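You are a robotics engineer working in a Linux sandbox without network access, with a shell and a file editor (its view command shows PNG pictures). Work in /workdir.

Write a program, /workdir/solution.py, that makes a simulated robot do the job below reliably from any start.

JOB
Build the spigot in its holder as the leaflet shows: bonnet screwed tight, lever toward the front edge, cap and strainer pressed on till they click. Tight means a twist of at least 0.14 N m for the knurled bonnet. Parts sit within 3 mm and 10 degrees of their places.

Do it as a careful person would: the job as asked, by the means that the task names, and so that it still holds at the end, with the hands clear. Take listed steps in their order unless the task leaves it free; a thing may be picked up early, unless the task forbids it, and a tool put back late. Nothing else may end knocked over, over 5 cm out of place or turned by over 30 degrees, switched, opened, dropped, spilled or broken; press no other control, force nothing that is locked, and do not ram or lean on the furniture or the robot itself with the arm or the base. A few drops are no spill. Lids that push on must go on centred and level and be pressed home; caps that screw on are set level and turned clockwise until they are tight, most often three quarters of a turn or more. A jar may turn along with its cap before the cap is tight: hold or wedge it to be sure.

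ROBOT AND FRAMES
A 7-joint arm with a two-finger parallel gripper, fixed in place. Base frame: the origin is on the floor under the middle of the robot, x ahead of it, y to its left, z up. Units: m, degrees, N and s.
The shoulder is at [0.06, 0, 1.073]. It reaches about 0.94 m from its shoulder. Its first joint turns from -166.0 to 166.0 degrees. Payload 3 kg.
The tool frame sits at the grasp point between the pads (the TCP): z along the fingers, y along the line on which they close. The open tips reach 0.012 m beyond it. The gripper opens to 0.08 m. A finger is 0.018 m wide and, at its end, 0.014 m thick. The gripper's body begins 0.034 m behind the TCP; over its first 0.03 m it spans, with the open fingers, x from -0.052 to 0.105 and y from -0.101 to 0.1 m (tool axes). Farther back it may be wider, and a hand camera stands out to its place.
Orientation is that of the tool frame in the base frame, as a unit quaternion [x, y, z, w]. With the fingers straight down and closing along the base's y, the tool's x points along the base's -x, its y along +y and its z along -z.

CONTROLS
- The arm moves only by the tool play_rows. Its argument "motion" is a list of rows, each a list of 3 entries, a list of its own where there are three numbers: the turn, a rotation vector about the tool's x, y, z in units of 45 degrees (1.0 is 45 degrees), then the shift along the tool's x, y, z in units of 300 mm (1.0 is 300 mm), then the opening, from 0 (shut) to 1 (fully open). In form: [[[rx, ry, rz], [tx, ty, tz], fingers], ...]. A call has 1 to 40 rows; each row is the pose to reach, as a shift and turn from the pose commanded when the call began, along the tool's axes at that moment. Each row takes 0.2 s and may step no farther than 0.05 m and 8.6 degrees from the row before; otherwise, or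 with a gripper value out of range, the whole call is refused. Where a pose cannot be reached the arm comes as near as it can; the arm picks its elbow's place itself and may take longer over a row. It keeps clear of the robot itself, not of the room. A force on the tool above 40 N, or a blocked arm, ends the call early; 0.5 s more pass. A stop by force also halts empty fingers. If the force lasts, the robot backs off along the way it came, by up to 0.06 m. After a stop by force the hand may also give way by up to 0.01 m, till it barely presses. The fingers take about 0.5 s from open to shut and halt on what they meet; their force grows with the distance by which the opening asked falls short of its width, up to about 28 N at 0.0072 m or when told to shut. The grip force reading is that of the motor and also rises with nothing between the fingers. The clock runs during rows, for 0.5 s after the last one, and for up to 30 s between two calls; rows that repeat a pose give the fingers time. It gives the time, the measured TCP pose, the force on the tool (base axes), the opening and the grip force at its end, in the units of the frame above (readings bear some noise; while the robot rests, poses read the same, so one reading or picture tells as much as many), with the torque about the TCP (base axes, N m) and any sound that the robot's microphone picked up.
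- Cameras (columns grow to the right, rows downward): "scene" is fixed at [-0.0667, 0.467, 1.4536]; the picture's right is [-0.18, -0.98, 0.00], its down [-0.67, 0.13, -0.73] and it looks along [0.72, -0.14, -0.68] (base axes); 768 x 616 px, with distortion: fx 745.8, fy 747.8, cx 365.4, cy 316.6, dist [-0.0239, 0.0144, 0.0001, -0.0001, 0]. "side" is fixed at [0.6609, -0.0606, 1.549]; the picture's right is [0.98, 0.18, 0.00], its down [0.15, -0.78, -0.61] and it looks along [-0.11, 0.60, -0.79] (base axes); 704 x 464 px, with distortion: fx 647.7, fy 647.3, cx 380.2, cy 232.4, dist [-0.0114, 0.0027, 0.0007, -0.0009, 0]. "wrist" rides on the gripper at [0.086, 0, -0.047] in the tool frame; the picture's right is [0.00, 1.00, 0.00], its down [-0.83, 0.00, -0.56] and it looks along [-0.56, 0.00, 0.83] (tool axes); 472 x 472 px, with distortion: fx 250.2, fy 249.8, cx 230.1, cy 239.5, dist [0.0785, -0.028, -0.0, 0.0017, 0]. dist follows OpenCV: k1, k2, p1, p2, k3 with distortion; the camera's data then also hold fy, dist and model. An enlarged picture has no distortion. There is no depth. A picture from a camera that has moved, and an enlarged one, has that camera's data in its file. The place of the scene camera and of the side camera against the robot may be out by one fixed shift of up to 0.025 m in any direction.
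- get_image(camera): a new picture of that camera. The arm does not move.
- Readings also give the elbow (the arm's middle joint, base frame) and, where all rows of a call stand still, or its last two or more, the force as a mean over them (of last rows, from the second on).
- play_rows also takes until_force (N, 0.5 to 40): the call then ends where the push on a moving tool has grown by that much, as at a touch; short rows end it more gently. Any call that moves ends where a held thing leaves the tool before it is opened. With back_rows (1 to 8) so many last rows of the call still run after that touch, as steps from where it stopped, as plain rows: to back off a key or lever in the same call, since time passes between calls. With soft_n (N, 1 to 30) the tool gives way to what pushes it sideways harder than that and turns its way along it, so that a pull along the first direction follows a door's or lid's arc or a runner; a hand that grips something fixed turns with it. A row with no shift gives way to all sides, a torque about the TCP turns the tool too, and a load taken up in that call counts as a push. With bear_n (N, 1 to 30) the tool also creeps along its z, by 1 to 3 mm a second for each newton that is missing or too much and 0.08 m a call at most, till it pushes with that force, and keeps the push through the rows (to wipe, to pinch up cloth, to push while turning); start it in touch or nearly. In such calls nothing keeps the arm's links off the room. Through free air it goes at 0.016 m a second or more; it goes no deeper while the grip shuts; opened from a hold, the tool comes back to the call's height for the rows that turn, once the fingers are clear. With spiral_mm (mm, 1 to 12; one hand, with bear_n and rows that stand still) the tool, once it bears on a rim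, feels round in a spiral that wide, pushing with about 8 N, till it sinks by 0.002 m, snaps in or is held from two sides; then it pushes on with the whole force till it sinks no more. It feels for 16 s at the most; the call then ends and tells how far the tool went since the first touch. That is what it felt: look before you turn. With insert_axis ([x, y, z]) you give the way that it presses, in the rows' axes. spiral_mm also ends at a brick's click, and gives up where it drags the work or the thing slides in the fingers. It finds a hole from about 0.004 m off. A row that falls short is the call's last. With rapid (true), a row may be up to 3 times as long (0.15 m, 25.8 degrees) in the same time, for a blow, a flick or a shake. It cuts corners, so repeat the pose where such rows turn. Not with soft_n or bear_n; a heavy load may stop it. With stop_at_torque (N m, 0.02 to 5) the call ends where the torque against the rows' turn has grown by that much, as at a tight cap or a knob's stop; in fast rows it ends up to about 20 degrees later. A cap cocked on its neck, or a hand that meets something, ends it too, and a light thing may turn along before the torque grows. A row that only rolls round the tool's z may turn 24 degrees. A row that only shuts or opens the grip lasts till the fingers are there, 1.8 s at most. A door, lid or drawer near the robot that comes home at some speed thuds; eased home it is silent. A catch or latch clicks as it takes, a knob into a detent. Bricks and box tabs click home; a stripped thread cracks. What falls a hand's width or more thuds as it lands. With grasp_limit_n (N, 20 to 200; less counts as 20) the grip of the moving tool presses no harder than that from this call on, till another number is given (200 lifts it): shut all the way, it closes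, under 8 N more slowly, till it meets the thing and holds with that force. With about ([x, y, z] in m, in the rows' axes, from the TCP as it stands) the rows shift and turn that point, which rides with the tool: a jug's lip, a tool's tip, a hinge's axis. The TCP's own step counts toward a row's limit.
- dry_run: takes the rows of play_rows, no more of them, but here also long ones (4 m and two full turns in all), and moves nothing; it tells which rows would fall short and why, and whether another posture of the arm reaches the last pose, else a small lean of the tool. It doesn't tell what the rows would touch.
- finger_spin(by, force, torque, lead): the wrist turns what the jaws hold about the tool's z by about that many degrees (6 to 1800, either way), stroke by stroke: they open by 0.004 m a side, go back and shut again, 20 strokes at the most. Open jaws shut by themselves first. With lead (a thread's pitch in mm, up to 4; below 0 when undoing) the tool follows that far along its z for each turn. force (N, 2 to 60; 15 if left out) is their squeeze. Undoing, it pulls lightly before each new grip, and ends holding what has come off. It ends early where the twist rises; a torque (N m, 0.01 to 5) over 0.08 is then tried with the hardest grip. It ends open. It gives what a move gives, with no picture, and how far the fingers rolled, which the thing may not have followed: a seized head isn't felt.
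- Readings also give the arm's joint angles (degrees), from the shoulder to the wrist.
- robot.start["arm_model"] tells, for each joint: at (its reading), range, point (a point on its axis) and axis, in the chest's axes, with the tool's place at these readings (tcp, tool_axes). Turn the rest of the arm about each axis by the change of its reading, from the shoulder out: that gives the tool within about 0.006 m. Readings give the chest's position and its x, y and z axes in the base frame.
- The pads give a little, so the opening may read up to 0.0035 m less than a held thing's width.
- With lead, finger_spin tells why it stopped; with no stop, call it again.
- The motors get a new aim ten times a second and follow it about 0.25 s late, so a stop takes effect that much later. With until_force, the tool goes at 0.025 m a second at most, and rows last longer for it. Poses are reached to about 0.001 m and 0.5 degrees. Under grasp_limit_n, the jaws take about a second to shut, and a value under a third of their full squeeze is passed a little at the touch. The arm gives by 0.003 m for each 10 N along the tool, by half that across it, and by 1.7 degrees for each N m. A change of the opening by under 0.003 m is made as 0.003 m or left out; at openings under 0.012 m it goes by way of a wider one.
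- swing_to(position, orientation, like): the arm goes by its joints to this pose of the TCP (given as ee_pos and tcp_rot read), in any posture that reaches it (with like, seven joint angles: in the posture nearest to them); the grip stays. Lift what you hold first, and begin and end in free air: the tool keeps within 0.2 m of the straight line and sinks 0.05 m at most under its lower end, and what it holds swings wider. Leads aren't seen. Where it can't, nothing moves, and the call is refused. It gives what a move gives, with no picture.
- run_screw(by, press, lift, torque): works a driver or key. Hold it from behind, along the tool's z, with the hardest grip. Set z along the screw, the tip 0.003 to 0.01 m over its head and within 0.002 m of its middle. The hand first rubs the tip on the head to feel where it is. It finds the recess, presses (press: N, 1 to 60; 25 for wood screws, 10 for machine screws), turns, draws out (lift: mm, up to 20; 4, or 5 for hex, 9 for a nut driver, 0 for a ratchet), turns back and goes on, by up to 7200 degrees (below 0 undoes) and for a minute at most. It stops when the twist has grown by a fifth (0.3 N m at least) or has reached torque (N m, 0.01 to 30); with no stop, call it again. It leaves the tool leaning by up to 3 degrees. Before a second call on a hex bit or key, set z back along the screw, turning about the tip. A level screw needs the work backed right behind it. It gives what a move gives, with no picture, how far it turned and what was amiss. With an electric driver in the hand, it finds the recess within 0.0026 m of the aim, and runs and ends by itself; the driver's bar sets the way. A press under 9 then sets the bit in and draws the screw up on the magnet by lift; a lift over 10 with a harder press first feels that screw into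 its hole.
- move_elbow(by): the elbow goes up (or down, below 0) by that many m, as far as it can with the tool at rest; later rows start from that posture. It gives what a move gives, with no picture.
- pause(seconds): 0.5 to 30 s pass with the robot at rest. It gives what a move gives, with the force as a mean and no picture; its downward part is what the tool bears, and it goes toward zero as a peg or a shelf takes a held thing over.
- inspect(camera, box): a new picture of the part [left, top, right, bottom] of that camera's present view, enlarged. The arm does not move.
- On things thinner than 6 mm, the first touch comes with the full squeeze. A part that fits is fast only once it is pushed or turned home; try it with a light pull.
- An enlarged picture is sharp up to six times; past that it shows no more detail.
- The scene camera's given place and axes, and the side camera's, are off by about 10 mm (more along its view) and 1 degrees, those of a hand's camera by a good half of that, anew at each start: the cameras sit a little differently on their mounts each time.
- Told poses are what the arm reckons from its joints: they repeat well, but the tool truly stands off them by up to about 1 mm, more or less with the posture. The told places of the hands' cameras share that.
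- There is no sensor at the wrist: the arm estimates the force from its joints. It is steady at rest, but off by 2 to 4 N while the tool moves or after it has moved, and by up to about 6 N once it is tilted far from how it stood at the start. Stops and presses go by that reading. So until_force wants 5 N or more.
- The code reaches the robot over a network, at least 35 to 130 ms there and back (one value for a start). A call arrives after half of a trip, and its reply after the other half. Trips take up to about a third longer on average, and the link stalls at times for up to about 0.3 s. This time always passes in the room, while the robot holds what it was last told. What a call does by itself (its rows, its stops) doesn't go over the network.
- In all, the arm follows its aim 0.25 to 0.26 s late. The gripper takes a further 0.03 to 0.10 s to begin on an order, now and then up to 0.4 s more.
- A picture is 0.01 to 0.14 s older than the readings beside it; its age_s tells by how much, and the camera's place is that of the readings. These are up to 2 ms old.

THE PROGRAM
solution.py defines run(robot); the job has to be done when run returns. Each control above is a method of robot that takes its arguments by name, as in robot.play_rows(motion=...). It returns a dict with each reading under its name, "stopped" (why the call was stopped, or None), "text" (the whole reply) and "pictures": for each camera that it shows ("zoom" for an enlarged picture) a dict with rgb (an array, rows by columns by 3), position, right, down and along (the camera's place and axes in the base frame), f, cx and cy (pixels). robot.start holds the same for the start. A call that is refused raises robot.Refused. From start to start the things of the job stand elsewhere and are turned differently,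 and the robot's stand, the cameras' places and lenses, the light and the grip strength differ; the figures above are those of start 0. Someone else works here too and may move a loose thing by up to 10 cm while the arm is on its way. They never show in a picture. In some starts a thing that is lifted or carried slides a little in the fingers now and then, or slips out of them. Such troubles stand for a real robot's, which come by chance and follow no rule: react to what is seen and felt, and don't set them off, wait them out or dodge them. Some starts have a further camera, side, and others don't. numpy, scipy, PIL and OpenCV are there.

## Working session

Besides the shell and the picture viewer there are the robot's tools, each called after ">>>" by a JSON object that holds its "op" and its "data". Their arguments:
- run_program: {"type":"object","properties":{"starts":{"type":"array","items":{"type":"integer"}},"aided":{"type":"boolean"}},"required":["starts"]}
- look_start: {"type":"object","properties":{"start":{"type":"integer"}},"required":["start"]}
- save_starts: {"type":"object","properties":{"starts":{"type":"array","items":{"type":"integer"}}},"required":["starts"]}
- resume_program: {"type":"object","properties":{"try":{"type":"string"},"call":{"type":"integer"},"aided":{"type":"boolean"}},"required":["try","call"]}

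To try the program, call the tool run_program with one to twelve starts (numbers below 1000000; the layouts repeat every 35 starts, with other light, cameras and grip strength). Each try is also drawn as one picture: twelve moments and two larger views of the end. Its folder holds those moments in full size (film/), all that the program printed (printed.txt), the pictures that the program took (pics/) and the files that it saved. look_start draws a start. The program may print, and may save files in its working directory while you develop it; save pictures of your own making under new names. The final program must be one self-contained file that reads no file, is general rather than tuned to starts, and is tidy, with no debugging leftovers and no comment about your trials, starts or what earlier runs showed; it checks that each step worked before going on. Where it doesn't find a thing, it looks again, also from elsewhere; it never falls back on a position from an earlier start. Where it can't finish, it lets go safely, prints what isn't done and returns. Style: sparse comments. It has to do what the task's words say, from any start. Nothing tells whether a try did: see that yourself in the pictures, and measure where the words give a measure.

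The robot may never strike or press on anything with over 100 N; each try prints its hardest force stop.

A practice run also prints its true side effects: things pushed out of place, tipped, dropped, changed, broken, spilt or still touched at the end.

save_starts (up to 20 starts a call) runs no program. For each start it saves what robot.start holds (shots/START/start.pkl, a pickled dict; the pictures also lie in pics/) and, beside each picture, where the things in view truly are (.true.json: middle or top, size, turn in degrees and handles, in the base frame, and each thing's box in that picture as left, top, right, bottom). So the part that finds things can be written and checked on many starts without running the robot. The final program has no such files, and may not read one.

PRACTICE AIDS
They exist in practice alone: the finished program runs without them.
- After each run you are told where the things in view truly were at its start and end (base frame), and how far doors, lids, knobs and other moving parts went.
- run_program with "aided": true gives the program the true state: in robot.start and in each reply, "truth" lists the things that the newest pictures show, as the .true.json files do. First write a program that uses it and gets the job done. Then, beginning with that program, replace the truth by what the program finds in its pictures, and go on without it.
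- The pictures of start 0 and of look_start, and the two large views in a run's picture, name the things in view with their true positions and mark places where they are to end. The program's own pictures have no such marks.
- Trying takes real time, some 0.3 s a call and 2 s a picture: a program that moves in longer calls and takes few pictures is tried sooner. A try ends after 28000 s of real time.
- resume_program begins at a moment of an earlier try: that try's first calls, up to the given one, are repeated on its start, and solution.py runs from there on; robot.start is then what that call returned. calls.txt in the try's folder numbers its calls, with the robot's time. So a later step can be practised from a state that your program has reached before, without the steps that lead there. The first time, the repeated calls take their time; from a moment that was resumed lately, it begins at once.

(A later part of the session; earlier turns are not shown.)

```bash
cd /workdir && cat src/f_find.py src/g_room.py src/i_bench.py
```

```text
# ---------------------------------------------------------------- finding things

RING = np.array([turn(Z, a)[:3, 0] for a in range(0, 360, 20)])


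def tints(view):
    """Redness against blue and against green for each pixel, as logs of ratios, and the log of brightness."""
    r, g, b = np.log(cv2.GaussianBlur(view.rgb.astype(np.float32), (0, 0), 1.0) + 6).transpose(2, 0, 1)
    return r - b, r - g, (r + g + b) / 3


def shares(view, mask, points):
    """For each row of points, the share that falls on a mask."""
    at = view.project(points)
    u, v = np.clip(np.rint(at).astype(int), 0, view.size - 1).transpose(2, 0, 1)
    return (mask[v, u] & view.inside(at)).mean(1)


def peaks(places, score, least, apart, count):
    """The places with the highest scores, keeping apart."""
    score, found = score.copy(), []
    while len(found) < count and score.max(initial=0) > least:
        found.append(places[score.argmax()])
        score[norm(places - found[-1], axis=1) < apart] = 0
    return found


def covered(view, things, margin):
    """Which pixels show one of things, a list of (shape, pose), or lie within margin of it."""
    mask = np.zeros(view.rgb.shape[:2], np.uint8)
    for shape, T in things:
        for corners in shape.hulls:
            at = np.clip(view.project(apply(T, corners)), -3e4, 3e4)
            cv2.fillConvexPoly(mask, cv2.convexHull(at.astype(np.int32)), 1)
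    return cv2.dilate(mask, np.ones((2 * margin + 1,) * 2, np.uint8)) > 0


def holder_spots(view, shoulder):
    """Places in reach where something of the holder's colour and size stands on the bench, the likeliest first."""
    places = np.r_[shoulder[:2], TABLE] + grid((900, 900, 0), 8)
    places = places[(norm(places - shoulder, axis=1) < 950) & view.inside(view.project(places))]
    warmth, redness, light = tints(view)
    brown = (warmth > 0.25) & (redness > 0.17) & (light < np.percentile(light, 90) - 0.45)
    score = shares(view, brown, places[:, None] + np.vstack([22 * RING + 8 * Z, 22 * RING + 45 * Z, 36 * RING + 8 * Z]))
    score *= shares(view, warmth < 0.05, places[:, None] + np.vstack([95 * RING, 125 * RING]))
    return peaks(places, score, 0.15, 70, 3)


def arrow_first(view, holder):
    """The holder's pose, or its half turn: the one that has the blue arrow where the picture shows it."""
    weights = np.array([(2, 1, 1), (1, 2, 1), (1, 1, 2), (4 / 3,) * 3]) / 4
    warmth = tints(view)[0]
    return min((holder, holder @ turn(Z, 180)), key=lambda T: sample(warmth, view.project(apply(T, weights @ ARROW))).mean())


def bench_tints(view, holder):
    at = view.project(apply(holder, grid((250, 150, 0), 10)))
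    at = at[view.inside(at)]
    return np.array([np.median(sample(tint, at) if len(at) else tint) for tint in tints(view)])


def against_bench(view, holder):
    """The tints of a view less those of the bench round the holder."""
    return np.array(tints(view)) - bench_tints(view, holder)[:, None, None]


def find_leaflet(view, holder):
    """Where the bench's colour gives way to the leaflet's behind the holder: (pose, score)."""
    warmth = against_bench(view, holder)[0]
    poses = np.array([holder @ shift(y=y) @ turn(Z, a) for y in range(100, 340, 4) for a in range(-30, 31, 2)])
    face, front = (np.array([(x, y, z) for x in range(-140, 141, 20) for y, z in row])
                   for row in ([(4, 5), (9, 12)], [(-6, 0), (-16, 0)]))
    face, front = (points @ poses[:, :3, :3].transpose(0, 2, 1) + poses[:, None, :3, 3] for points in (face, front))
    score = shares(view, warmth > 0.22, face) * shares(view, warmth < 0.22, front)
    return poses[score.argmax()], score.max()


def find_bottles(view, holder):
    """Places where a light, round cap stands over a dark shoulder, as seen from above."""
    warmth, _, light = against_bench(view, holder)
    centre = view.on_level(view.centre, holder[2, 3])
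    offsets = grid((220, 220, 0), 2)
    places = (centre + offsets)[:, None]
    score = sweep(SHAPES["bottle"], shift(*centre), [view], offsets, 3.5)
    score *= shares(view, light > 0, places + np.vstack([4 * RING[::3], 10 * RING[::2]]) + 145 * Z)
    score *= shares(view, (warmth > 0.3) & (light < -0.15), places + 18 * RING + 80 * Z)
    return peaks(places[:, 0], score, 0.3, 50, 6)


def part_spots(view, holder, known, least):
    """Places on the bench with edges that none of the known things explains, the likeliest first."""
    u, v = np.rint(view.edge_at).astype(int).T
    edges = np.zeros(view.rgb.shape[:2], np.float32)
    edges[v, u] = np.minimum(view.edge_strength, 0.5)
    explained = covered(view, known, 3)
    places = apply(holder, grid((380, 280, 0), 5) + 14 * Z)
    places = places[view.inside(view.project(places))]
    density = sample(cv2.GaussianBlur(edges * ~explained, (0, 0), 7), view.project(places))
    bench = shares(view, (abs(against_bench(view, holder)[0]) < 0.25) | explained, places[:, None] + np.vstack([45 * RING, 70 * RING]))
    return peaks(places, np.minimum(density, 0.03 + density / 5) * bench ** 2, least, 28, 30)


def calibrate(sightings, pads, holder):
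    """The wrist camera's error on its mount and the holder's pose that suit all that the camera saw.

    sightings of the holder and pads, those of the open fingers, are lists of (view, pose)."""
    terms = []
    for name, seen in ("holder", sightings), ("pads", pads):
        shape = SHAPES[name]
        for view, T in seen:
            stiffness = pull(view, T, *visible(shape, T, view), apply(T, shape.middle), 0.25)[0]
            weight = np.linalg.cholesky(inv(inv(stiffness + 1e-3 * np.eye(6)) + 0.005 * np.eye(6))).T
            terms.append((shape.middle, view.tool, inv(view.pose) @ T, weight, name == "pads"))

    def poses(v):
        return shift(*v[:3]) @ turn(v[3:6]), shift(v[6], v[7], TABLE + v[8]) @ turn(v[9:]) @ turn(Z, heading(holder[:3, 0]))

    def residuals(v):
        error, H = poses(v)
        out = [v[:3] / 6, v[3:6] / 0.6, v[8:11] / (0.7, 0.1, 0.1)]
        for middle, tool, relative, weight, own in terms:
            T, expected = tool @ MOUNT @ error @ relative, tool if own else H
            out.append(weight @ np.r_[apply(T, middle) - apply(expected, middle), rotvec(T @ inv(expected))])
        return np.concatenate(out)

    fit = least_squares(residuals, np.r_[np.zeros(6), holder[:2, 3], np.zeros(4)], loss="soft_l1", f_scale=2)
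    return *poses(fit.x), fit.fun[9:].std()


# ---------------------------------------------------------------- keeping clear

HAND = hand_shape().skin(10)
FINGERS = finger_shape(20).skin(3.5)


def fingers(opening):
    return FINGERS + np.sign(FINGERS) * Y * (opening - 20) / 2


def shape_of(name):
    return SHAPES[name.split()[0]]


@cache
def skin_of(name):
    return SHAPES[name].skin(4)


class Room:
    """What stands where, and how near the robot comes to it."""

    def __init__(self, joints, level=TABLE, poses=()):
        self.joints, self.level, self.poses = joints, level, dict(poses)

    def copy(self):
        return Room(self.joints, self.level, self.poses)

    def clearance(self, points, radius=0.0, ignore=()):
        """The least gap between balls round points and the room, up to 30 mm."""
        least = 30 if "bench" in ignore else min(30, points[:, 2].min() - radius - self.level + 0.5)
        for name, T in self.poses.items():
            shape = shape_of(name)
            near = norm(points - apply(T, shape.middle), axis=1) < shape.radius + radius + max(least, 0)
            if name not in ignore and near.any():
                least = min(least, shape.distance(apply(inv(T), points[near])).min() - radius)
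        return least

    def gap(self, poses, opening, load=None, ignore=(), enough=0.5, spare=3):
        """The least gap between the room and the robot with its load, which is points in the tool's frame.

        With an opening of None the fingers don't count. Once the gap is below enough, it isn't worked out further.
        There is no gap unless the joints keep spare degrees from their limits."""
        poses, least = np.array(poses), 30
        for points, radius in (HAND, 3), (None if opening is None else fingers(opening), 0), (load, 0):
            if points is not None:
                placed = points @ poses[:, :3, :3].transpose(0, 2, 1) + poses[:, None, :3, 3]
                least = min(least, self.clearance(placed.reshape(-1, 3), radius, ignore))
            if least < enough:
                return least
        slack, joints, _ = self.joints.solve(poses)
        elbow, wrist, flange = joints[:, 3], joints[:, 4], poses[:, :3, 3] - 207 * poses[:, :3, 2]
        links = np.vstack([wrist + k * (elbow - wrist) for k in (0, 0.15, 0.3, 0.45, 0.6)] + [(wrist + flange) / 2])
        return min(least, self.clearance(links, 68, ignore)) if slack.min() > spare else -np.inf

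    def route(self, A, B, opening, load=None):
        """The lowest way from A to B that goes up, across and down with room to spare, or None."""
        need = max(min(self.gap([A, B], opening, load, enough=-3, spare=-2), 8) - 1.5, -3)
        for need, last, inward in (need, B, 0), (need, B @ shift(z=-40), 0), (need, B, 0.5), (min(need, 0.3), B, 0):
            for height in min(A[2, 3], last[2, 3]) + np.array([0, 15, 30, 50, 70, 90, 120, 160, 210, 280]):
                up, over = (shift(*max(height - T[2, 3], 0) * (Z + inward * unit((self.joints.shoulder - T[:3, 3]) * (1, 1, 0)))) @ T
                            for T in (A, last))
                across = [up] + self.joints.path(up, over, 15)
                ends = [T for a, b in ((A, up), (over, last), (last, B)) for T in self.joints.path(a, b, 15)]
                if self.gap(across, opening, load, enough=12) > 12 and self.gap(ends, opening, load, enough=need, spare=-2) > need:
                    legs = [self.joints.path(a, b, 30) for a, b in pairwise([A, up, over, last, B]) if not np.allclose(a, b)]
                    return [T for leg in legs for T in leg + leg[-1:]][:-1] or [B]
        return None


# ---------------------------------------------------------------- looking about

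class Unfinished(Exception):
    """The job can't go on."""


    """A step went wrong and is worth another try."""


FOUND = 0.45    # the share of a thing's edges that a picture must show
COLOURS = dict(seal=(1.5, 1.1), cap=(0.1, -0.3), gasket=(-0.45, -0.25), grey=(0.15, 0.07), rest=(0.95, 0.42))


class Bench:
    """Looks the bench over and keeps track of what is where."""

    def __init__(self, robot):
        self.arm = Arm(robot)
        self.room = Room(self.arm.joints)
        self.poses = self.room.poses
        self.built, self.doubts, self.fallen, self.last_seen = [], [], set(), {}
        self.holding, self.held = None, None

    def aimed(self, point, distance, roll, tilt):
        """The tool pose whose camera looks at a point from a distance, with the last joint near roll."""
        T = turn(Z, heading(point - self.arm.joints.shoulder) - roll) @ DOWN @ turn(Y, tilt)
        camera = T @ MOUNT
        return shift(*(point - distance * camera[:3, 2] - camera[:3, 3])) @ T

    def parking(self):
        """An easy pose for the arm, high over the bench."""
        shoulder = self.arm.joints.shoulder
        return shift(*shoulder[:2], TABLE + 310) @ turn(Z, heading(self.poses["holder"][:3, 3] - shoulder)) @ shift(500) @ turn(Z, 45) @ DOWN

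    def soar(self, goal):
        """Goes up above all that stands on the bench, and on to a pose there."""
        arm = self.arm
        arm.move(shift(z=max(TABLE + 310 - arm.aim[2, 3], 0)) @ arm.aim, 40)
        arm.swing(goal)

    def go(self, goal):
        """Travels to a pose; where the arm gets stuck, it begins afresh from high up. False if it doesn't get there."""
        arm = self.arm
        for retry in False, True:
            load = apply(self.held, skin_of(self.holding)) if self.holding else None
            way = self.room.route(arm.aim, goal, max(arm.opening, arm.asked), load)
            if way is None: note("   no route", arm.aim, goal)
            if way is None:
                break
            stopped = arm.travel(way)
            if near(arm.tool, goal, 4, 2):
                return True
            note("   stuck", stopped, arm.tool, goal, arm.reply["joint angles"])
            if retry or "held thing" in str(stopped):
                break
            self.soar(self.parking())
        return False

    def overlook(self, point, tilts=(34, 42, 50, 58, 66), rolls=(-160, -130)):
        """A wide picture of the bench round a point, from above all that stands there; None if out of reach."""
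        arm = self.arm
        goals = [self.aimed(point, 405 / np.cos(np.radians(tilt - 34)), roll, tilt) for tilt in tilts for roll in rolls]
        for goal, slack in zip(goals, arm.joints.solve(goals)[0]):
            if slack > 12:
                arm.asked = 80
                if not ("leaflet" in self.poses and self.go(goal)):
                    self.soar(goal)
                return arm.look(point, 2000)
        return None

    def others(self, name):
        things = [(shape_of(other), T) for other, T in self.poses.items() if other != name]
        if self.holding not in (None, name):
            things.append((SHAPES[self.holding], self.arm.tool @ self.held))
        return things

    def sight(self, name, T, size=None):
        """A close picture of a thing, which knows what may hide parts of it."""
        shape = shape_of(name)
        middle = apply(T, shape.middle)
        view = self.arm.look(middle, size or min(2 * shape.radius + 14, 190))
        view.screens = [(finger_shape(self.arm.opening), view.tool, 0.3)]
        view.screens += [(other, P, -0.1) for other, P in self.others(name)
                         if norm(apply(P, other.middle) - middle) < other.radius + shape.radius + 40]
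        note("   sight", name, view, [(shape, T)])
        return view

    def coloured(self, name, view, at):
        """Which of the places at in a view have a part's colour."""
        tint = np.transpose([sample(channel, at) for channel in tints(view)[:2]]) - self.bench[:2]
        colours = np.array(list(COLOURS))[norm(tint[:, None] - list(COLOURS.values()), axis=2).argmin(1)]
        return colours == (name if name in COLOURS else "grey")

    def likeness(self, name, T, view, least=0.1):
        """How much of a part's near side has the part's colour in a view; 0 if less than the share least is in sight."""
        shape, points = SHAPES[name], apply(T, skin_of(name))
        facing = shape.distance(apply(inv(T), points - unit(view.eye - points))) < -0.4
        front = points[facing & ~hidden(points, view.eye, [(shape, T, -0.3)])]
        seen = front[view.inside(view.project(front)) & ~hidden(front, view.eye, view.screens)]
        return self.coloured(name, view, view.project(seen)).mean() if len(seen) > least * len(front) else 0

    def credible(self, name, T, score, view, least=0.1):
        """Glossy parts mirror other colours, so the better the edges fit, the less is asked of the colour."""
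        return score > 0.36 and self.likeness(name, T, view, least) > np.clip(1.1 - score, 0.3, 0.6)

    def vantage_points(self):
        """Where the holder seems to be in the fixed cameras' pictures, and then all round the robot."""
        shoulder = self.arm.joints.shoulder
        for camera, picture in self.arm.robot.start["pictures"].items():
            if camera != "wrist":
                yield from holder_spots(View(picture, told_pose(picture)), shoulder)[:2]
        for bearing in (0, 45, 90, -45, -90):
            yield apply(turn(Z, bearing), 600 * X) + (shoulder[0], shoulder[1], TABLE)

    def find_holder(self):
        for point in self.vantage_points():
            overview = self.overlook(point, (58, 50, 66, 42, 34))
            for spot in holder_spots(overview, self.arm.joints.shoulder)[:2] if overview else ():
                view = self.sight("holder", shift(*spot), 190)
                guesses = [shift(*spot) @ turn(Z, yaw) for yaw in range(0, 180, 10)]
                T, score = search(SHAPES["holder"], guesses, [view], (30, 30, 0), 3, (30, 30, 10, 1, 1, 20))
                note("holder", T, score)
                if score > 0.55:
                    self.poses["holder"] = arrow_first(view, T)
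                    self.sightings, self.pads, self.leaflet_score = [(view, self.poses["holder"])], [], 0.3
                    self.learn_camera()
                    overview.pose = self.arm.camera(overview.tool)
                    self.bench = bench_tints(overview, self.poses["holder"])
                    note("bench", self.bench * 10)
                    return self.note_leaflet(overview)
        raise Unfinished("the holder was not found")

    def learn_camera(self):
        """Works out how the wrist camera sits on its mount from the open fingers and the views of the holder so far."""
        arm = self.arm
        if not self.pads:
            views = [arm.look(apply(arm.tool, (5, y, -4)), 52) for y in (-50, 50)]
            T, score = search(SHAPES["pads"], [arm.tool], views, (15, 15, 15), 1.5, (10, 10, 10, 1, 1, 1))
            self.pads = [(view, T) for view in views] * bool(score > 0.6)
        arm.eye_error, self.poses["holder"], misfit = calibrate(self.sightings, self.pads, self.poses["holder"])
        self.room.level = self.poses["holder"][2, 3]
        note("calibration", len(self.sightings), len(self.pads), arm.eye_error, self.poses["holder"], misfit)
        return misfit

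    def circle(self, point, count):
        """Takes the camera round a point, and yields at so many places."""
        for roll, tilt, distance in (-150, 5, 190), (-60, 5, 180), (40, 5, 190), (-100, 10, 220), (0, 10, 230), (-150, 25, 200), (-20, 34, 260):
            goal, self.arm.asked = self.aimed(point, distance, roll, tilt), 80
            if count and self.room.gap([goal], 80) > 15 and self.go(goal):
                count -= 1
                yield

    def circle_holder(self):
        """Close views of the holder from several sides make that exact."""
        for _ in self.circle(apply(self.poses["holder"], SHAPES["holder"].middle), 6):
            view = self.sight("holder", self.poses["holder"], 135)
            T, score = search(SHAPES["holder"], [self.poses["holder"]], [view], (6, 6, 4), 2, (10, 10, 10, 2, 2, 2), keep=2)
            if score > FOUND:
                self.sightings.append((view, T))
                if self.learn_camera() < 2.5 and len(self.sightings) > 3:
                    return
        raise Unfinished("the wrist camera could not be matched to the holder")

    def note_leaflet(self, overview):
        T, score = find_leaflet(overview, self.poses["holder"])
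        if score > self.leaflet_score:
            self.poses["leaflet"], self.leaflet_score = T, score

    def note_bottles(self, overview):
        for place in find_bottles(overview, self.poses["holder"]):
            known = [name for name, T in self.poses.items() if "bottle" in name and norm(T[:3, 3] - place) < 30]
            self.poses[known[0] if known else f"bottle {place.round()}"] = shift(*place)

    def find_rest(self, overview):
        """The rest, and whichever of its parts are still wanted and lie on it."""
        shape, centre = SHAPES["rest"], overview.on_level(overview.centre, self.room.level)
        slack, before = (10, 10, 0.3, 0, 0, 10), self.poses.get("rest")
        T = before
        if T is None or refine(shape, T, [overview], slack, (3, 1.5))[1] < FOUND:
            T = search(shape, [shift(*centre) @ turn(Z, a) for a in range(0, 180, 6)], [overview], (300, 300, 0), 5, slack)[0]
        view = self.sight("rest", T)
        view.screens = view.screens[:1]
        T, score = search(shape, [T], [view], (6, 6, 0), 2, slack)
        note("rest", T, score)
        if not self.credible("rest", T, score, view) or norm(T[:3, 3] - self.poses["holder"][:3, 3]) > 330:
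            return
        redness = tints(view)[1]
        self.poses["rest"] = T = max((T, T @ turn(Z, 180)), key=lambda P: P[:3, 0] @ before[:3, 0] if before is not None else
                                     sample(redness, view.project(apply(P, 9.5 * RING + (0, 56, 17.2)))).mean())
        moved = before is not None and abs(T - before).max() > 3
        for name, places in ON_REST.items():
            if name not in self.poses or moved and name not in self.built and near(self.poses[name], before @ places[0], 40, 181):
                view = self.sight(name, T @ places[0], 85)
                P, score = search(SHAPES[name], [T @ P for P in places], [view], (15, 15, 0), 1.5, (5, 5, 0.7, 3, 3, 3))
                note(name, "on rest", inv(T) @ P, score, view, [(SHAPES[name], P)])
                if score > FOUND and self.credible(name, P, score, view, 0.4):
                    self.poses[name] = P

    def fits(self, view, spot, names, extent):
        """For each way in which one of the named parts can lie, its best fit round a spot: (score, name, pose)."""
        foot = shift(spot[0], spot[1], self.room.level)
        for name in names:
            shape = SHAPES[name]
            for T in RESTING[name][:None if name in self.fallen else 1]:
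                T = shift(*-apply(T, shape.middle) * (1, 1, 0)) @ T
                upright = abs(T[2, 2]) > 0.9
                yaws = range(0, (PARTS[name].period or 1) if upright else 360, 10)
                T, score = search(shape, [foot @ turn(Z, a) @ T for a in yaws], [view], (extent, extent, 0), 2, (10, 10, 0.7, 1, 1, 15))
                if score > 0.3 and upright and PARTS[name].period:
                    T, score = swivel(shape, T, [view], PARTS[name].period)
                if self.credible(name, T, score, view, 0.5) and self.room.clearance(apply(T, skin_of(name)), ignore=("bench",)) > -3:
                    yield score, name, T

    def identify(self, spot, names):
        """Takes a close picture of a spot, and a second of what shows there, and notes which of the named parts it is."""
        for extent in (36, 16):
            view = self.sight("body", shift(spot[0], spot[1], self.room.level - 10), 150)
            score, name, T = max(self.fits(view, spot, names, extent), key=lambda fit: fit[0], default=(0, None, None))
            note("spot", inv(self.poses["holder"]) @ shift(*spot), name, score, view, [(SHAPES[name], T)] if name else [])
            if not name:
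                return
            spot = apply(T, SHAPES[name].middle)
            if score > 0.72:
                break
        if score > FOUND:
            self.poses[name] = T

    def examine(self, name, spot):
        """Looks round a spot from several sides for a part that may lie anyhow and on anything. True if it is there."""
        shape, centre = SHAPES[name], np.r_[spot[:2], self.room.level]
        views = [self.sight(name, shift(*centre + 20 * Z - shape.middle), 170) for _ in self.circle(centre + 20 * Z, 3)]
        screens, best, least = [view.screens for view in views], None, FOUND
        for view in views:
            view.screens = view.screens[:1]
        offsets = grid((36, 36, 60), 3) + 60 * Z
        room = np.min([offsets[:, 2]] + [other.distance(apply(inv(T), centre + offsets)) for other, T in self.others(name)], 0)
        guesses = [shift(*centre) @ R @ shift(*-shape.middle) for R in attitudes(name)]
        heights = [centre[2] - apply(T, shape.corners)[:, 2].min() for T in guesses]
        found = candidates(shape, [(T, offsets[(room > h / 2 - 1) & (room < h + 12)]) for T, h in zip(guesses, heights)], views, 3, 10)
        tips = [shift(*shape.middle) @ turn(tip) @ shift(*-shape.middle) for tip in grid((9, 9, 0), 4.5)]
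        found = candidates(shape, [(T @ tip, grid((4, 4, 4), 1)) for T in found for tip in tips], views, 1, 14)
        for view, hiding in zip(views, screens):
            view.screens = hiding
        found = [refine(shape, T, views, (5, 5, 5, 12, 12, 12), (1.6, 1))[0] for T in found]
        for T in sorted(found, key=lambda T: -support(shape, T, views, reach=1))[:4]:
            T = swivel(shape, T, views, PARTS[name].period)[0]
            T = refine(shape, T, views, (3, 3, 3, 6, 6, 6), (1.6, 0.8))[0]
            singles = [(*refine(shape, T, [view], (0.6, 0.6, 0.6, 1, 1, 1), (0.8, 0.4, 0.25)), view) for view in views]
            overlap = max(-3 - self.room.clearance(apply(T, skin_of(name)), ignore=(name,)), 0)
            score = np.mean(sorted(score * self.credible(name, P, score, view) for P, score, view in singles)[-2:]) - overlap / 25
            note('      try', T, np.array([10 * s[1] for s in singles]), np.array([10 * self.likeness(name, s[0], s[2]) for s in singles]), self.room.clearance(apply(T, skin_of(name)), ignore=(name,)))
            if score > least:
                best, least = T, score
        note("examined", name, inv(self.poses["holder"]) @ shift(*centre), best, least, *([views[0], [(shape, best)]] if best is not None else []))
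        if best is not None:
            self.poses[name] = best
        return best is not None

    def missing(self):
        return [name for name in PARTS if name not in self.poses]

    def stations(self):
        points = apply(self.poses["holder"], [(140, -50, 0), (-200, -10, 0), (0, -140, 0), (0, 90, 0), (220, 40, 0)])
        return [(point, (-160, -130)) for point in points] + [(point, (-20, -60)) for point in points[:3]]

    def scan(self, point, rolls, effort):
        """Looks for the missing parts round a point. Returns the spots where something else seems to lie."""
        overview, tried = self.overlook(point, rolls=rolls), []
        if not overview:
            return []
        self.note_leaflet(overview)
        self.note_bottles(overview)
        if any(name not in self.poses for name in ON_REST):
            self.find_rest(overview)
        while True:
            known = self.others(None) + [(finger_shape(80), overview.tool)]
            spots = part_spots(overview, self.poses["holder"], known, 0.004 if effort else 0.012)
            fresh = [spot for spot in spots if all(norm(spot - other) > 22 for other in tried)]
            if not fresh or not self.missing() or len(tried) > 8 + effort:
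                return spots
            tried.append(fresh[0])
            self.identify(fresh[0], self.missing())

    def survey(self):
        """Looks the bench over on both sides of the holder, and from more places while a part is missing."""
        for k, station in enumerate(self.stations()):
            self.scan(*station, k)
            if k > 0 and not self.missing():
                return
            if k > 1:
                self.fallen.update(self.missing())
        note("survey failed", self.missing())

    def hunt(self, name):
        """Looks for a part that has gone astray, first round where it was last seen. True if it is found."""
        last, examined = np.r_[self.last_seen.get(name, self.poses["holder"][:3, 3])[:2], self.room.level], []
        for k, station in enumerate([(last, (-160, -130))] + self.stations()):
            spots = self.scan(*station, k)[:3]
            if name in self.poses and (name not in self.fallen or self.examine(name, apply(self.poses.pop(name), SHAPES[name].middle))):
                return True
            if k > 1:
                self.fallen.add(name)
            spots += [last, self.poses["holder"][:3, 3]]
            spots += [apply(self.poses["rest"], y * Y) for y in (-56, 0, 56) if "rest" in self.poses]
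            for spot in sorted(spots, key=lambda spot: norm(spot - last)) if name in self.fallen else ():
                if len(examined) < 14 and all(norm(spot - other) > 30 for other in examined):
                    examined.append(spot)
                    if self.examine(name, spot):
                        return True
        return False
```

```bash
cd /workdir && cat src/h_plan.py
```

```text
# ---------------------------------------------------------------- grasps

class Grip(NamedTuple):
    """A place where a part can be pinched."""
    width: float
    span: tuple             # the heights over which it is so wide
    floor: float = -99.0    # the fingers keep above this height,
    pads: float = -99.0     # and their middle above this one
    turns: tuple = tuple(range(0, 360, 15))
    at: np.ndarray = np.eye(4)      # the frame, in the part's, for which all this holds
    cost: float = 0.0


class Part(NamedTuple):
    """Where a part goes and how it is held. It goes in along its own -z."""
    base: str               # what it goes into or onto
    seat: np.ndarray        # its pose in the base's frame
    period: int             # the turn about its z that leaves it alike; 0 for any
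    mouth: float            # it meets the base this far from its seat,
    caught: float           # can't fall off from here on
    drop: float             # and is let go here
    grips: list
    force: float = 8.0      # the push with which it is put in


class Press(NamedTuple):
    """How the fingertips push a part home."""
    top: float              # the height on it that they bear on
    opening: float
    force: float
    aside: float = 0.0      # the tool's offset from its axis
    leaves: float = 0.0     # how far from its seat the fingers meet the base
    follow: float = 0.0     # how far they go aside to meet a part that sits askew


class Hold(NamedTuple):
    lying: np.ndarray       # the part's pose, or one that looks alike
    grasp: np.ndarray       # the tool's pose in that frame
    grip: Grip
    across: bool = True     # the fingers close across the part's z, not along it

    @property
    def width(self):
        return self.grip.width

    def firm(self):
        """Whether enough of the part lies on the pads."""
        low, high = self.grip.span
        x, _, z = apply(inv(self.grasp) @ self.grip.at, np.linspace(low * Z, high * Z, 40)).T
        return not self.across or np.mean((abs(x) < 8.3) & (abs(z - PAD) < 8.3)) * (high - low) > 3.6


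SIDE, OVER = turn(Y, 90), turn(X, 180)
PARTS = dict(
    body=Part("holder", shift(z=FLOOR), 360, 22, 5, 0,
              [Grip(34.1, (1, 35), 23.2, turns=(0, 15, 30, 150, 165, 180, 195, 210, 330, 345)),
               Grip(44.1, (25.6, 34), 26.3, turns=(90, 270), at=shift(5), cost=8),
               Grip(44.1, (25.6, 34), 26.3, turns=(90, 270), at=shift(6.2, 0, 35.1) @ OVER, cost=10),
               Grip(34.1, (1, 34), 20, turns=(0, 15, 165, 180, 195, 345), at=shift(z=35.1) @ OVER, cost=8),
               Grip(16.0, (30, 60), pads=42, at=SHANK, cost=14)]),
    liner=Part("body", shift(z=4), 90, 32, 28.8, 17.5, [Grip(26.0, (1, 29.5), 16)], force=13),
    core=Part("liner", np.eye(4), 180, 32, 14, 0, [Grip(10.0, (30, 44.3), 34.2)]),
    seal=Part("core", shift(z=32.4), 0, 36, 29, 22, [Grip(25.7, (-2.3, 2.3), -5), Grip(25.7, (-2.3, 2.3), -1.9, cost=3)]),
    bonnet=Part("body", shift(z=27.5), 0, 43, 7.8, 6, [Grip(42.0, (0, 20), 7.5), Grip(42.0, (0, 20), pads=7, cost=4)]),
    lever=Part("core", shift(z=44.6), 360, 22, 7, 0,
               [Grip(width, (0, 12), 1.6, turns=(a, a + 180), at=shift(y=y), cost=1.5 * k)
                for k, (width, a, y) in enumerate([(19.9, 90, 0), (12, 90, -23), (61.9, 0, -21.1), (12, 90, -40)])]),
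    cap=Part("core", shift(z=57.0), 0, 10, 4.5, 1.5, [Grip(17.0, (0, 12.4), 2), Grip(17.0, (0, 12.4), pads=2, cost=4)]),
    gasket=Part("body", SHANK @ shift(z=30.1), 0, 35, 29.2, 20, [Grip(31.8, (-3, 3), pads=0, cost=7), Grip(31.8, (-3, 4), -2.6, cost=12)]),
    strainer=Part("body", SHANK @ shift(z=47), 0, 16, 7, 0, [Grip(23.0, (0, 16), pads=13)], force=13))
PRESSES = dict(
    liner=[Press(30, 13, 26, leaves=1.5), Press(30, 16, 26, aside=18)],
    seal=[Press(2.35, 13, 24, follow=1.3)], cap=[Press(14.9, 0, 28)],
    gasket=[Press(3.05, 21, 10)], strainer=[Press(40, 0, 28, follow=9)])
CLICKING = "cap", "strainer"
ON_SHANK = "gasket", "strainer"

RESTING = {name: [shift(z=-apply(T, SHAPES[name].corners)[:, 2].min()) @ T for T in ways] for name, ways in dict(
    body=[np.eye(4), turn(X, 90), turn(X, -90), OVER], liner=[np.eye(4), SIDE], core=[np.eye(4), SIDE],
    seal=[np.eye(4)], bonnet=[np.eye(4), SIDE, OVER], lever=[np.eye(4), SIDE], cap=[np.eye(4), SIDE, OVER],
    gasket=[SIDE, np.eye(4)], strainer=[SIDE, np.eye(4), OVER]).items()}
REVERSED = dict(seal=OVER, gasket=OVER, liner=shift(z=30) @ OVER, lever=shift(z=12) @ turn(Y, 180))
ON_REST = dict(seal=[shift(0, 56, 14.85)], gasket=[shift(z=21.85) @ SIDE],
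               strainer=[shift(0, -56, 18.2) @ turn(Z, a) @ shift(x=-16) @ turn(Y, 93.4) for a in (0, 180)])


def attitudes(name):
    """Turns of a part, about 15 degrees apart, that cover the ways in which it can come to lie."""
    if name in ("body", "lever"):
        tips = [np.eye(4)] + [turn(Y if name == "body" else X, a) for a in (-14, 14)]
        return [turn(Z, a) @ tip @ frame(T[:3, :3], 0 * X) for T in RESTING[name] for tip in tips for a in range(0, 360, 12)]
    return [turn(Z, a) @ turn(Y, polar) for polar in range(0, 91 if name in REVERSED else 181, 15)
            for a in np.linspace(0, 360, 1 + int(24 * np.sin(np.radians(polar))), endpoint=False)]


TILTS = [k * a for a in (4, 10, 15, 20, 25, 29, 34, 40, 45, 52, 60, 70, 80, 90, 100, 110, 120, 135, 150, 165) for k in (1, -1)] + [0, 180]
OFF_CENTRE = [(0, 0), (0, -1.5), (0, -2.9), (0, -4), (0, -5), (4.5, 0), (-4.5, 0), (4.5, -2.5), (-4.5, -2.5)]
YAWS = [turn(Z, a) for a in range(0, 360, 20)]
PAD = 3.3       # the pads' middle lies this far beyond the TCP
PLAY = 8.0      # the fingers open this much wider than a part
HOVER = 5.0     # a part waits this far from the mouth of its base
BACK = shift(z=-45)


@cache
def touch(floor, azimuth, tilt, pads=-99.0):
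    """The tool's pose, in a part's frame, with the pads astride its z and the fingers' lowest corner at floor."""
    reach = 8.7 * abs(np.cos(np.radians(tilt))) + 9 * abs(np.sin(np.radians(tilt)))
    return turn(Z, azimuth) @ shift(z=max(floor + reach, pads)) @ DOWN @ turn(Y, tilt) @ shift(z=-PAD)


def poke(top, azimuth, tilt):
    """The tool's pose, in a part's frame, with the fingertips, or their leading corners, on its z at top."""
    return turn(Z, azimuth) @ shift(z=top) @ DOWN @ turn(Y, tilt) @ shift(x=9 * np.sign(tilt), z=-12)


def cheapest(costs, extra):
    """The index with the least costs[k] + extra(k), or None. extra is slow and never below 0."""
    best, least = None, np.inf
    for k in np.argsort(costs):
        if costs[k] >= least:
            break
        cost = costs[k] + extra(k)
        if cost < least:
            best, least = k, cost
    return best


def drops(part):
    """Where a part may be let go, each with a cost."""
    return [(part.drop + k * (part.caught - part.drop), 4 * k) for k in (0, 0.25, 0.5)]


def all_holds(name, lying):
    part, heights = PARTS[name], SHAPES[name].corners[:, 2]
    for T in [lying, lying @ REVERSED[name]] if name in REVERSED else [lying]:
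        for grip in part.grips:
            yield from (Hold(T, grip.at @ touch(grip.floor, a, t, grip.pads), grip) for a in grip.turns for t in TILTS)
    # Taken by its wall the gasket stays round; a hold by the ends frees what has rolled against something.
    places = [(-19.4, 9), (19.4, 9)] if name == "gasket" else [(0, PAD)] * (name in ("liner", "core", "cap", "strainer"))
    ends, middle = Grip(np.ptp(heights), (0, 0), cost=4 * (name != "gasket")), shift(z=(heights.min() + heights.max()) / 2)
    yield from (Hold(lying, middle @ turn(Z, a) @ F @ shift(*place) @ turn(X, 90), ends, False)
                for place in places for F in (np.eye(4), OVER) for a in range(0, 360, 15))


def releases(name, grasp, width):
    """The ways to leave a held part over the origin: (cost, its pose when let go, its pose once it has settled)."""
    shape, along, closing = SHAPES[name], grasp[:3, 2], grasp[:3, 1]
    size = np.ptp(shape.corners, axis=0)
    steady = np.degrees(np.arctan2(size[:2].min(), size[2]))

    def lying(down):
        y = unit(closing - down * (closing @ down))
        T = frame([np.cross(down, y), y, -down], 0 * X)
        return shift(*-apply(T, shape.middle)[:2], -apply(T, shape.corners)[:, 2].min()) @ T

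    for rank, way in enumerate(RESTING[name]):
        sideways = abs(way[2, 2]) < 0.5
        down = unit(along * (1, 1, 0)) if sideways and name not in ("body", "lever") else -way[2, :3]
        down = -down if name in REVERSED and down @ along < 0 else down
        lean = between(down, along)
        for tip in (0, 9, 14, 19, 29) if abs(down @ closing) < 0.5 else ():
            if tip <= min(lean, 0.65 * (90 - steady) if sideways else 0.55 * steady) and lean - tip < 66:
                T = lying(turn(unit(np.cross(down, along)), tip)[:3, :3] @ down)
                up = (T @ grasp)[2]
                height = max(0.3 - up[3] - min((HAND @ up[:3]).min() - 3, (fingers(width + PLAY) @ up[:3]).min()), 0)
                if height < 18:
                    yield 25 * rank + tip / 3 + height, shift(z=height) @ T, lying(down)


class Planner:
    """Chooses how to hold a part, so that the hand has room both where it lies and where it goes."""

    def __init__(self, room):
        self.room, self.tried, self.used, self.crowded = room, [], [], []

    def costs(self, poses):
        """How awkward each tool pose is for the arm."""
        poses, which = np.unique(np.reshape(poses, (-1, 4, 4)).round(4) + 0.0, axis=0, return_inverse=True)
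        lean, cost = np.degrees(np.arccos(np.clip(-poses[:, 2, 2], -1, 1))), np.full(len(poses), np.inf)
        fair = np.flatnonzero((lean < 66) & (abs(poses[:, 2, 1]) < 0.72))
        if len(fair):
            slack = self.room.joints.solve(poses[fair])[0]
            roll = np.array([self.room.joints.roll(T) for T in poses[fair]])
            cost[fair] = (lean[fair] / 20) ** 1.5 + ((roll + 40) / 110) ** 2 + np.maximum(25 - slack, 0) / 7
            cost[fair[slack < 5]] = np.inf
        return cost[which.ravel()]

    def pick_cost(self, name, hold):
        """The cost of taking a part from where it lies."""
        tool, opening = hold.lying @ hold.grasp, hold.width + PLAY
        way = [tool @ shift(z=-d) for d in (0, 12, 25, 45)]
        if not hold.firm() or self.room.gap(way, opening) < 0.7:
            return np.inf
        shut = self.room.gap([tool, shift(z=20) @ tool], max(hold.width - 5, 0), ignore=(name, "bench"))
        tight = max(8 - self.room.gap(way, opening, ignore=(name, "bench", "rest")), 0) / 2 + 2 * max(2 - shut, 0)
        return np.inf if shut < 0.7 else tight + 3 * sum(near(T, tool, 2, 12) for T in self.tried)

    def place_cost(self, name, tool, width, axis, need):
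        """The cost of bringing a part along axis toward its seat, where the tool has that pose, and where to let go."""
        part = PARTS[name]
        for drop, cost in drops(part):
            way = [shift(*d * axis) @ tool for d in np.linspace(drop, part.mouth + HOVER, 5)]
            away = [way[0] @ shift(z=-d) for d in (0, 10, 25, 45)]
            gap = self.room.gap(way, width, ignore=(name,), enough=need)
            if gap > need and (gap := min(gap, self.room.gap(away, width + PLAY, ignore=(name,), enough=need))) > need:
                sightline = apply(way[0], np.linspace(1, 0.6, 6)[:, None] * MOUNT[:3, 3])
                tight = max(8 - self.room.gap(way, None, ignore=(name,)), 0) + max(14 - self.room.clearance(sightline, ignore=(name,)), 0)
                return cost + tight / 3 + 2 * max(1.5 - gap, 0), drop
        return np.inf, None

    def holds(self, name, lying, tool):
        """The ways to hold a part that the arm can reach, and their costs from where the tool is."""
        holds = list(all_holds(name, lying))
        for hold, cost in zip(holds, self.costs([hold.lying @ hold.grasp for hold in holds])):
            if cost < np.inf:
                elsewhere = np.trace((hold.lying @ hold.grasp)[:3, :3].T @ tool[:3, :3]) < 2.93
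                yield hold, cost + hold.grip.cost + 0.6 * elsewhere

    def choose(self, name, options, end_cost):
        """The best hold among options, each a hold, an end and a cost to which end_cost(hold, end) adds; or None."""
        picks, count = {}, len(OFF_CENTRE)

        def moved(i):
            hold, (x, z) = options[i // count][0], OFF_CENTRE[i % count]
            return hold._replace(grasp=hold.grasp @ shift(x * hold.across, 0, z))

        def extra(i):
            hold, end, _ = options[i // count]
            key = id(hold), i % count
            if key not in picks:
                picks[key] = self.pick_cost(name, moved(i))
            return picks[key] if picks[key] == np.inf else picks[key] + end_cost(moved(i), end)

        best = cheapest(np.add.outer([cost for *_, cost in options], abs(np.array(OFF_CENTRE)).sum(1) / 3).ravel(), extra)
        return None if best is None else moved(best)

    def toward(self, name, lying, tool, ends):
        """The options for taking a part to any of the poses ends."""
        options = [(hold, T, cost) for hold, cost in self.holds(name, lying, tool) for T in ends]
        return [(hold, T, cost + more) for (hold, T, cost), more in zip(options, self.costs([T @ hold.grasp for hold, T, _ in options]))]

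    def plan(self, name, lying, seat, tool):
        """The hold by which a part goes straight to its seat, or None."""
        known = {}

        def end_cost(hold, T):
            key = ((T @ hold.grasp).round(2) + 0.0).tobytes(), hold.width
            if key not in known:
                known[key] = self.place_cost(name, T @ hold.grasp, hold.width, seat[:3, 2], 0.6)[0]
            return known[key]

        return self.choose(name, self.toward(name, lying, tool, [seat @ turn(Z, a) for a in range(0, 360, PARTS[name].period or 15)]), end_cost)

    def deliver(self, name, seat, held, width):
        """For a part that is held so: the best of the poses alike to seat and where to let go, or None."""
        seats = [seat @ turn(Z, a) for a in range(0, 360, PARTS[name].period or 5)]
        place = cache(lambda k: self.place_cost(name, seats[k] @ inv(held), width, seat[:3, 2], 0))
        best = cheapest(self.costs([T @ inv(held) for T in seats]), lambda k: place(k)[0])
        return None if best is None else (seats[best], place(best)[1])

    def roominess(self, name, places):
        """How well each of the places suits a part: clear of other things, in easy reach and away from the bench's edges."""
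        room, holder = self.room, self.room.poses["holder"]
        others = [shape_of(other).distance(apply(inv(T), places + 5 * Z)) for other, T in room.poses.items() if other != name]
        reach = norm((places - room.joints.shoulder)[:, :2], axis=1)
        score = np.minimum(np.min(others, 0), 80) - np.maximum(abs(reach - 560) - 90, 0) / 3
        for point, radius in [(holder[:3, 3], 110)] + [(point, 160) for point in self.crowded]:
            score[norm(places - point, axis=1) < radius] -= 40
        return score - np.maximum(abs(apply(inv(holder), places)[:, :2] + (0, 25)) - (160, 120), 0).sum(1)

    def free_spots(self, name):
        places = apply(self.room.poses["holder"], grid((160, 120, 0), 20) - 25 * Y) * (1, 1, 0) + self.room.level * Z
        return peaks(places, self.roominess(name, places) + 100, 0, 60, 3)

    def leave(self, name, grasp, width, spots):
        """For a part that is held so, the best of its releases on one of the spots; the cost is infinite if there is none."""
        ways = [(cost + 2 * k, shift(*spot) @ R @ T, shift(*spot) @ R @ settled)
                for cost, T, settled in releases(name, grasp, width) for k, spot in enumerate(spots) for R in YAWS]
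        costs = np.add([way[0] for way in ways], self.costs([T @ grasp for _, T, _ in ways]))

        @cache
        def extra(k):
            tool = ways[k][1] @ grasp
            way = [tool @ shift(z=-d) for d in (0, 12, 25, 45)] + [shift(z=25) @ tool]
            gap = self.room.gap(way, width + PLAY, ignore=(name, "bench"), enough=2)
            return np.inf if gap < 2 else max(15 - gap, 0) / 2 + 10 * sum(near(T, ways[k][2], 30, 50) for T in self.used)

        best = cheapest(costs, extra)
        return (np.inf, None, None) if best is None else (costs[best] + extra(best), *ways[best][1:])

    def plan_aside(self, name, lying, tool):
        """The hold by which a part is moved to a free spot, the right way up if that can be, or None."""
        spots, options = self.free_spots(name), []
        for hold, cost in self.holds(name, lying, tool):
            least = min((way[0] + (between(-Z, (way[1] @ hold.grasp)[:3, 2]) / 20) ** 1.5 for way in releases(name, hold.grasp, hold.width)), default=np.inf)
            options.append((hold, least, cost + least))
        return self.choose(name, options, lambda hold, least: max(self.leave(name, hold.grasp, hold.width, spots)[0] - least - 3, 0))

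    def blocker(self, name, loose, tool):
        """A loose part that keeps the hand from another, or None."""
        room, lying = self.room.copy(), self.room.poses[name]
        for other in sorted(loose, key=lambda other: norm((room.poses[other] - lying)[:3, 3]))[:5]:
            del room.poses[other]
            if Planner(room).plan_aside(name, lying, tool):
                return other
        return None

    def plan_shove(self, name):
        """For a part that can't be taken: the shut fingers' pose behind it and their push into the open, or None."""
        room, skin = self.room, apply(self.room.poses[name], skin_of(name))
        foot = np.r_[skin.mean(0)[:2], skin[:, 2].min()]
        pushes = [70 * way for way in RING if room.clearance(np.vstack([skin + k * way for k in (15, 35, 55)]), ignore=(name, "bench")) > 0]
        ways = [(shift(*foot + unit(push) * (((skin - foot) @ unit(push)).min() - 18)) @ touch(2, a, t), push)
                for push in pushes for a in range(0, 360, 30) for t in (0, 20, -20, 40, -40)]

        def extra(k):
            start, push = ways[k]
            end = shift(*push) @ start
            gap = min(room.gap([start, start @ shift(z=-20), start @ BACK], 0),
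                      room.gap([shift(*push / 2) @ start, end, end @ BACK], 0, ignore=(name,)))
            return np.inf if gap < 1.5 else 3 * sum(near(T, start, 10, 30) for T in self.tried)

        if not ways:
            return None
        best = cheapest(self.costs([start for start, _ in ways]) - self.roominess(name, foot + [push for _, push in ways]) / 4, extra)
        return None if best is None else ways[best]

    def plan_shift(self, name, lying, goal, tool):
        """The hold by which a part on the holder is eased to a pose close by, or None."""
        def end_cost(hold, T):
            end = T @ hold.grasp
            return 0 if self.room.gap([end, end @ shift(z=-20), end @ BACK], hold.width + PLAY, ignore=(name,)) > 0.7 else np.inf

        return self.choose(name, [option for option in self.toward(name, lying, tool, [goal]) if option[0].across], end_cost)

    def pressing(self, name, press, seat, short):
        """The tool's pose when it has pushed a part, now short of its seat, as far as that press goes, or None."""
        tools = [seat @ poke(press.top + press.leaves, a, t) @ shift(y=press.aside) for a in range(0, 360, 15) for t in TILTS if abs(t) <= 90]
        repeats = [2 * sum(near(T, tool, 6, 12) for T in self.tried) for tool in tools]
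        ignore = (name, PARTS[name].base) if press.aside else (name,)

        def extra(k):
            way = [shift(*d * seat[:3, 2]) @ tools[k] for d in np.linspace(1.5, short + 4, 3)]
            away = [way[-1] @ BACK, way[-1] @ shift(z=-20)]
            gap = self.room.gap(way + away, press.opening, ignore=ignore)
            if gap < 0.5:
                return np.inf
            stretched = max(20 - self.room.joints.solve(away)[0].min(), 0)
            return max(1.5 - gap, 0) * 2 + max(10 - self.room.gap(way, None, ignore=ignore), 0) / 2 + stretched / 5

        best = cheapest(self.costs(tools) + repeats, extra)
        return None if best is None else tools[best]


def hemmed_in(room, tool):
    """The parts that would be out of the hand's way to their seats by the time that their turn comes."""
    future = room.copy()
    for name, part in PARTS.items():
        seat = future.poses[part.base] @ part.seat
        if name in future.poses and Planner(future).plan(name, future.poses[name], seat, tool) is None:
            yield name
        future.poses[name] = seat
```

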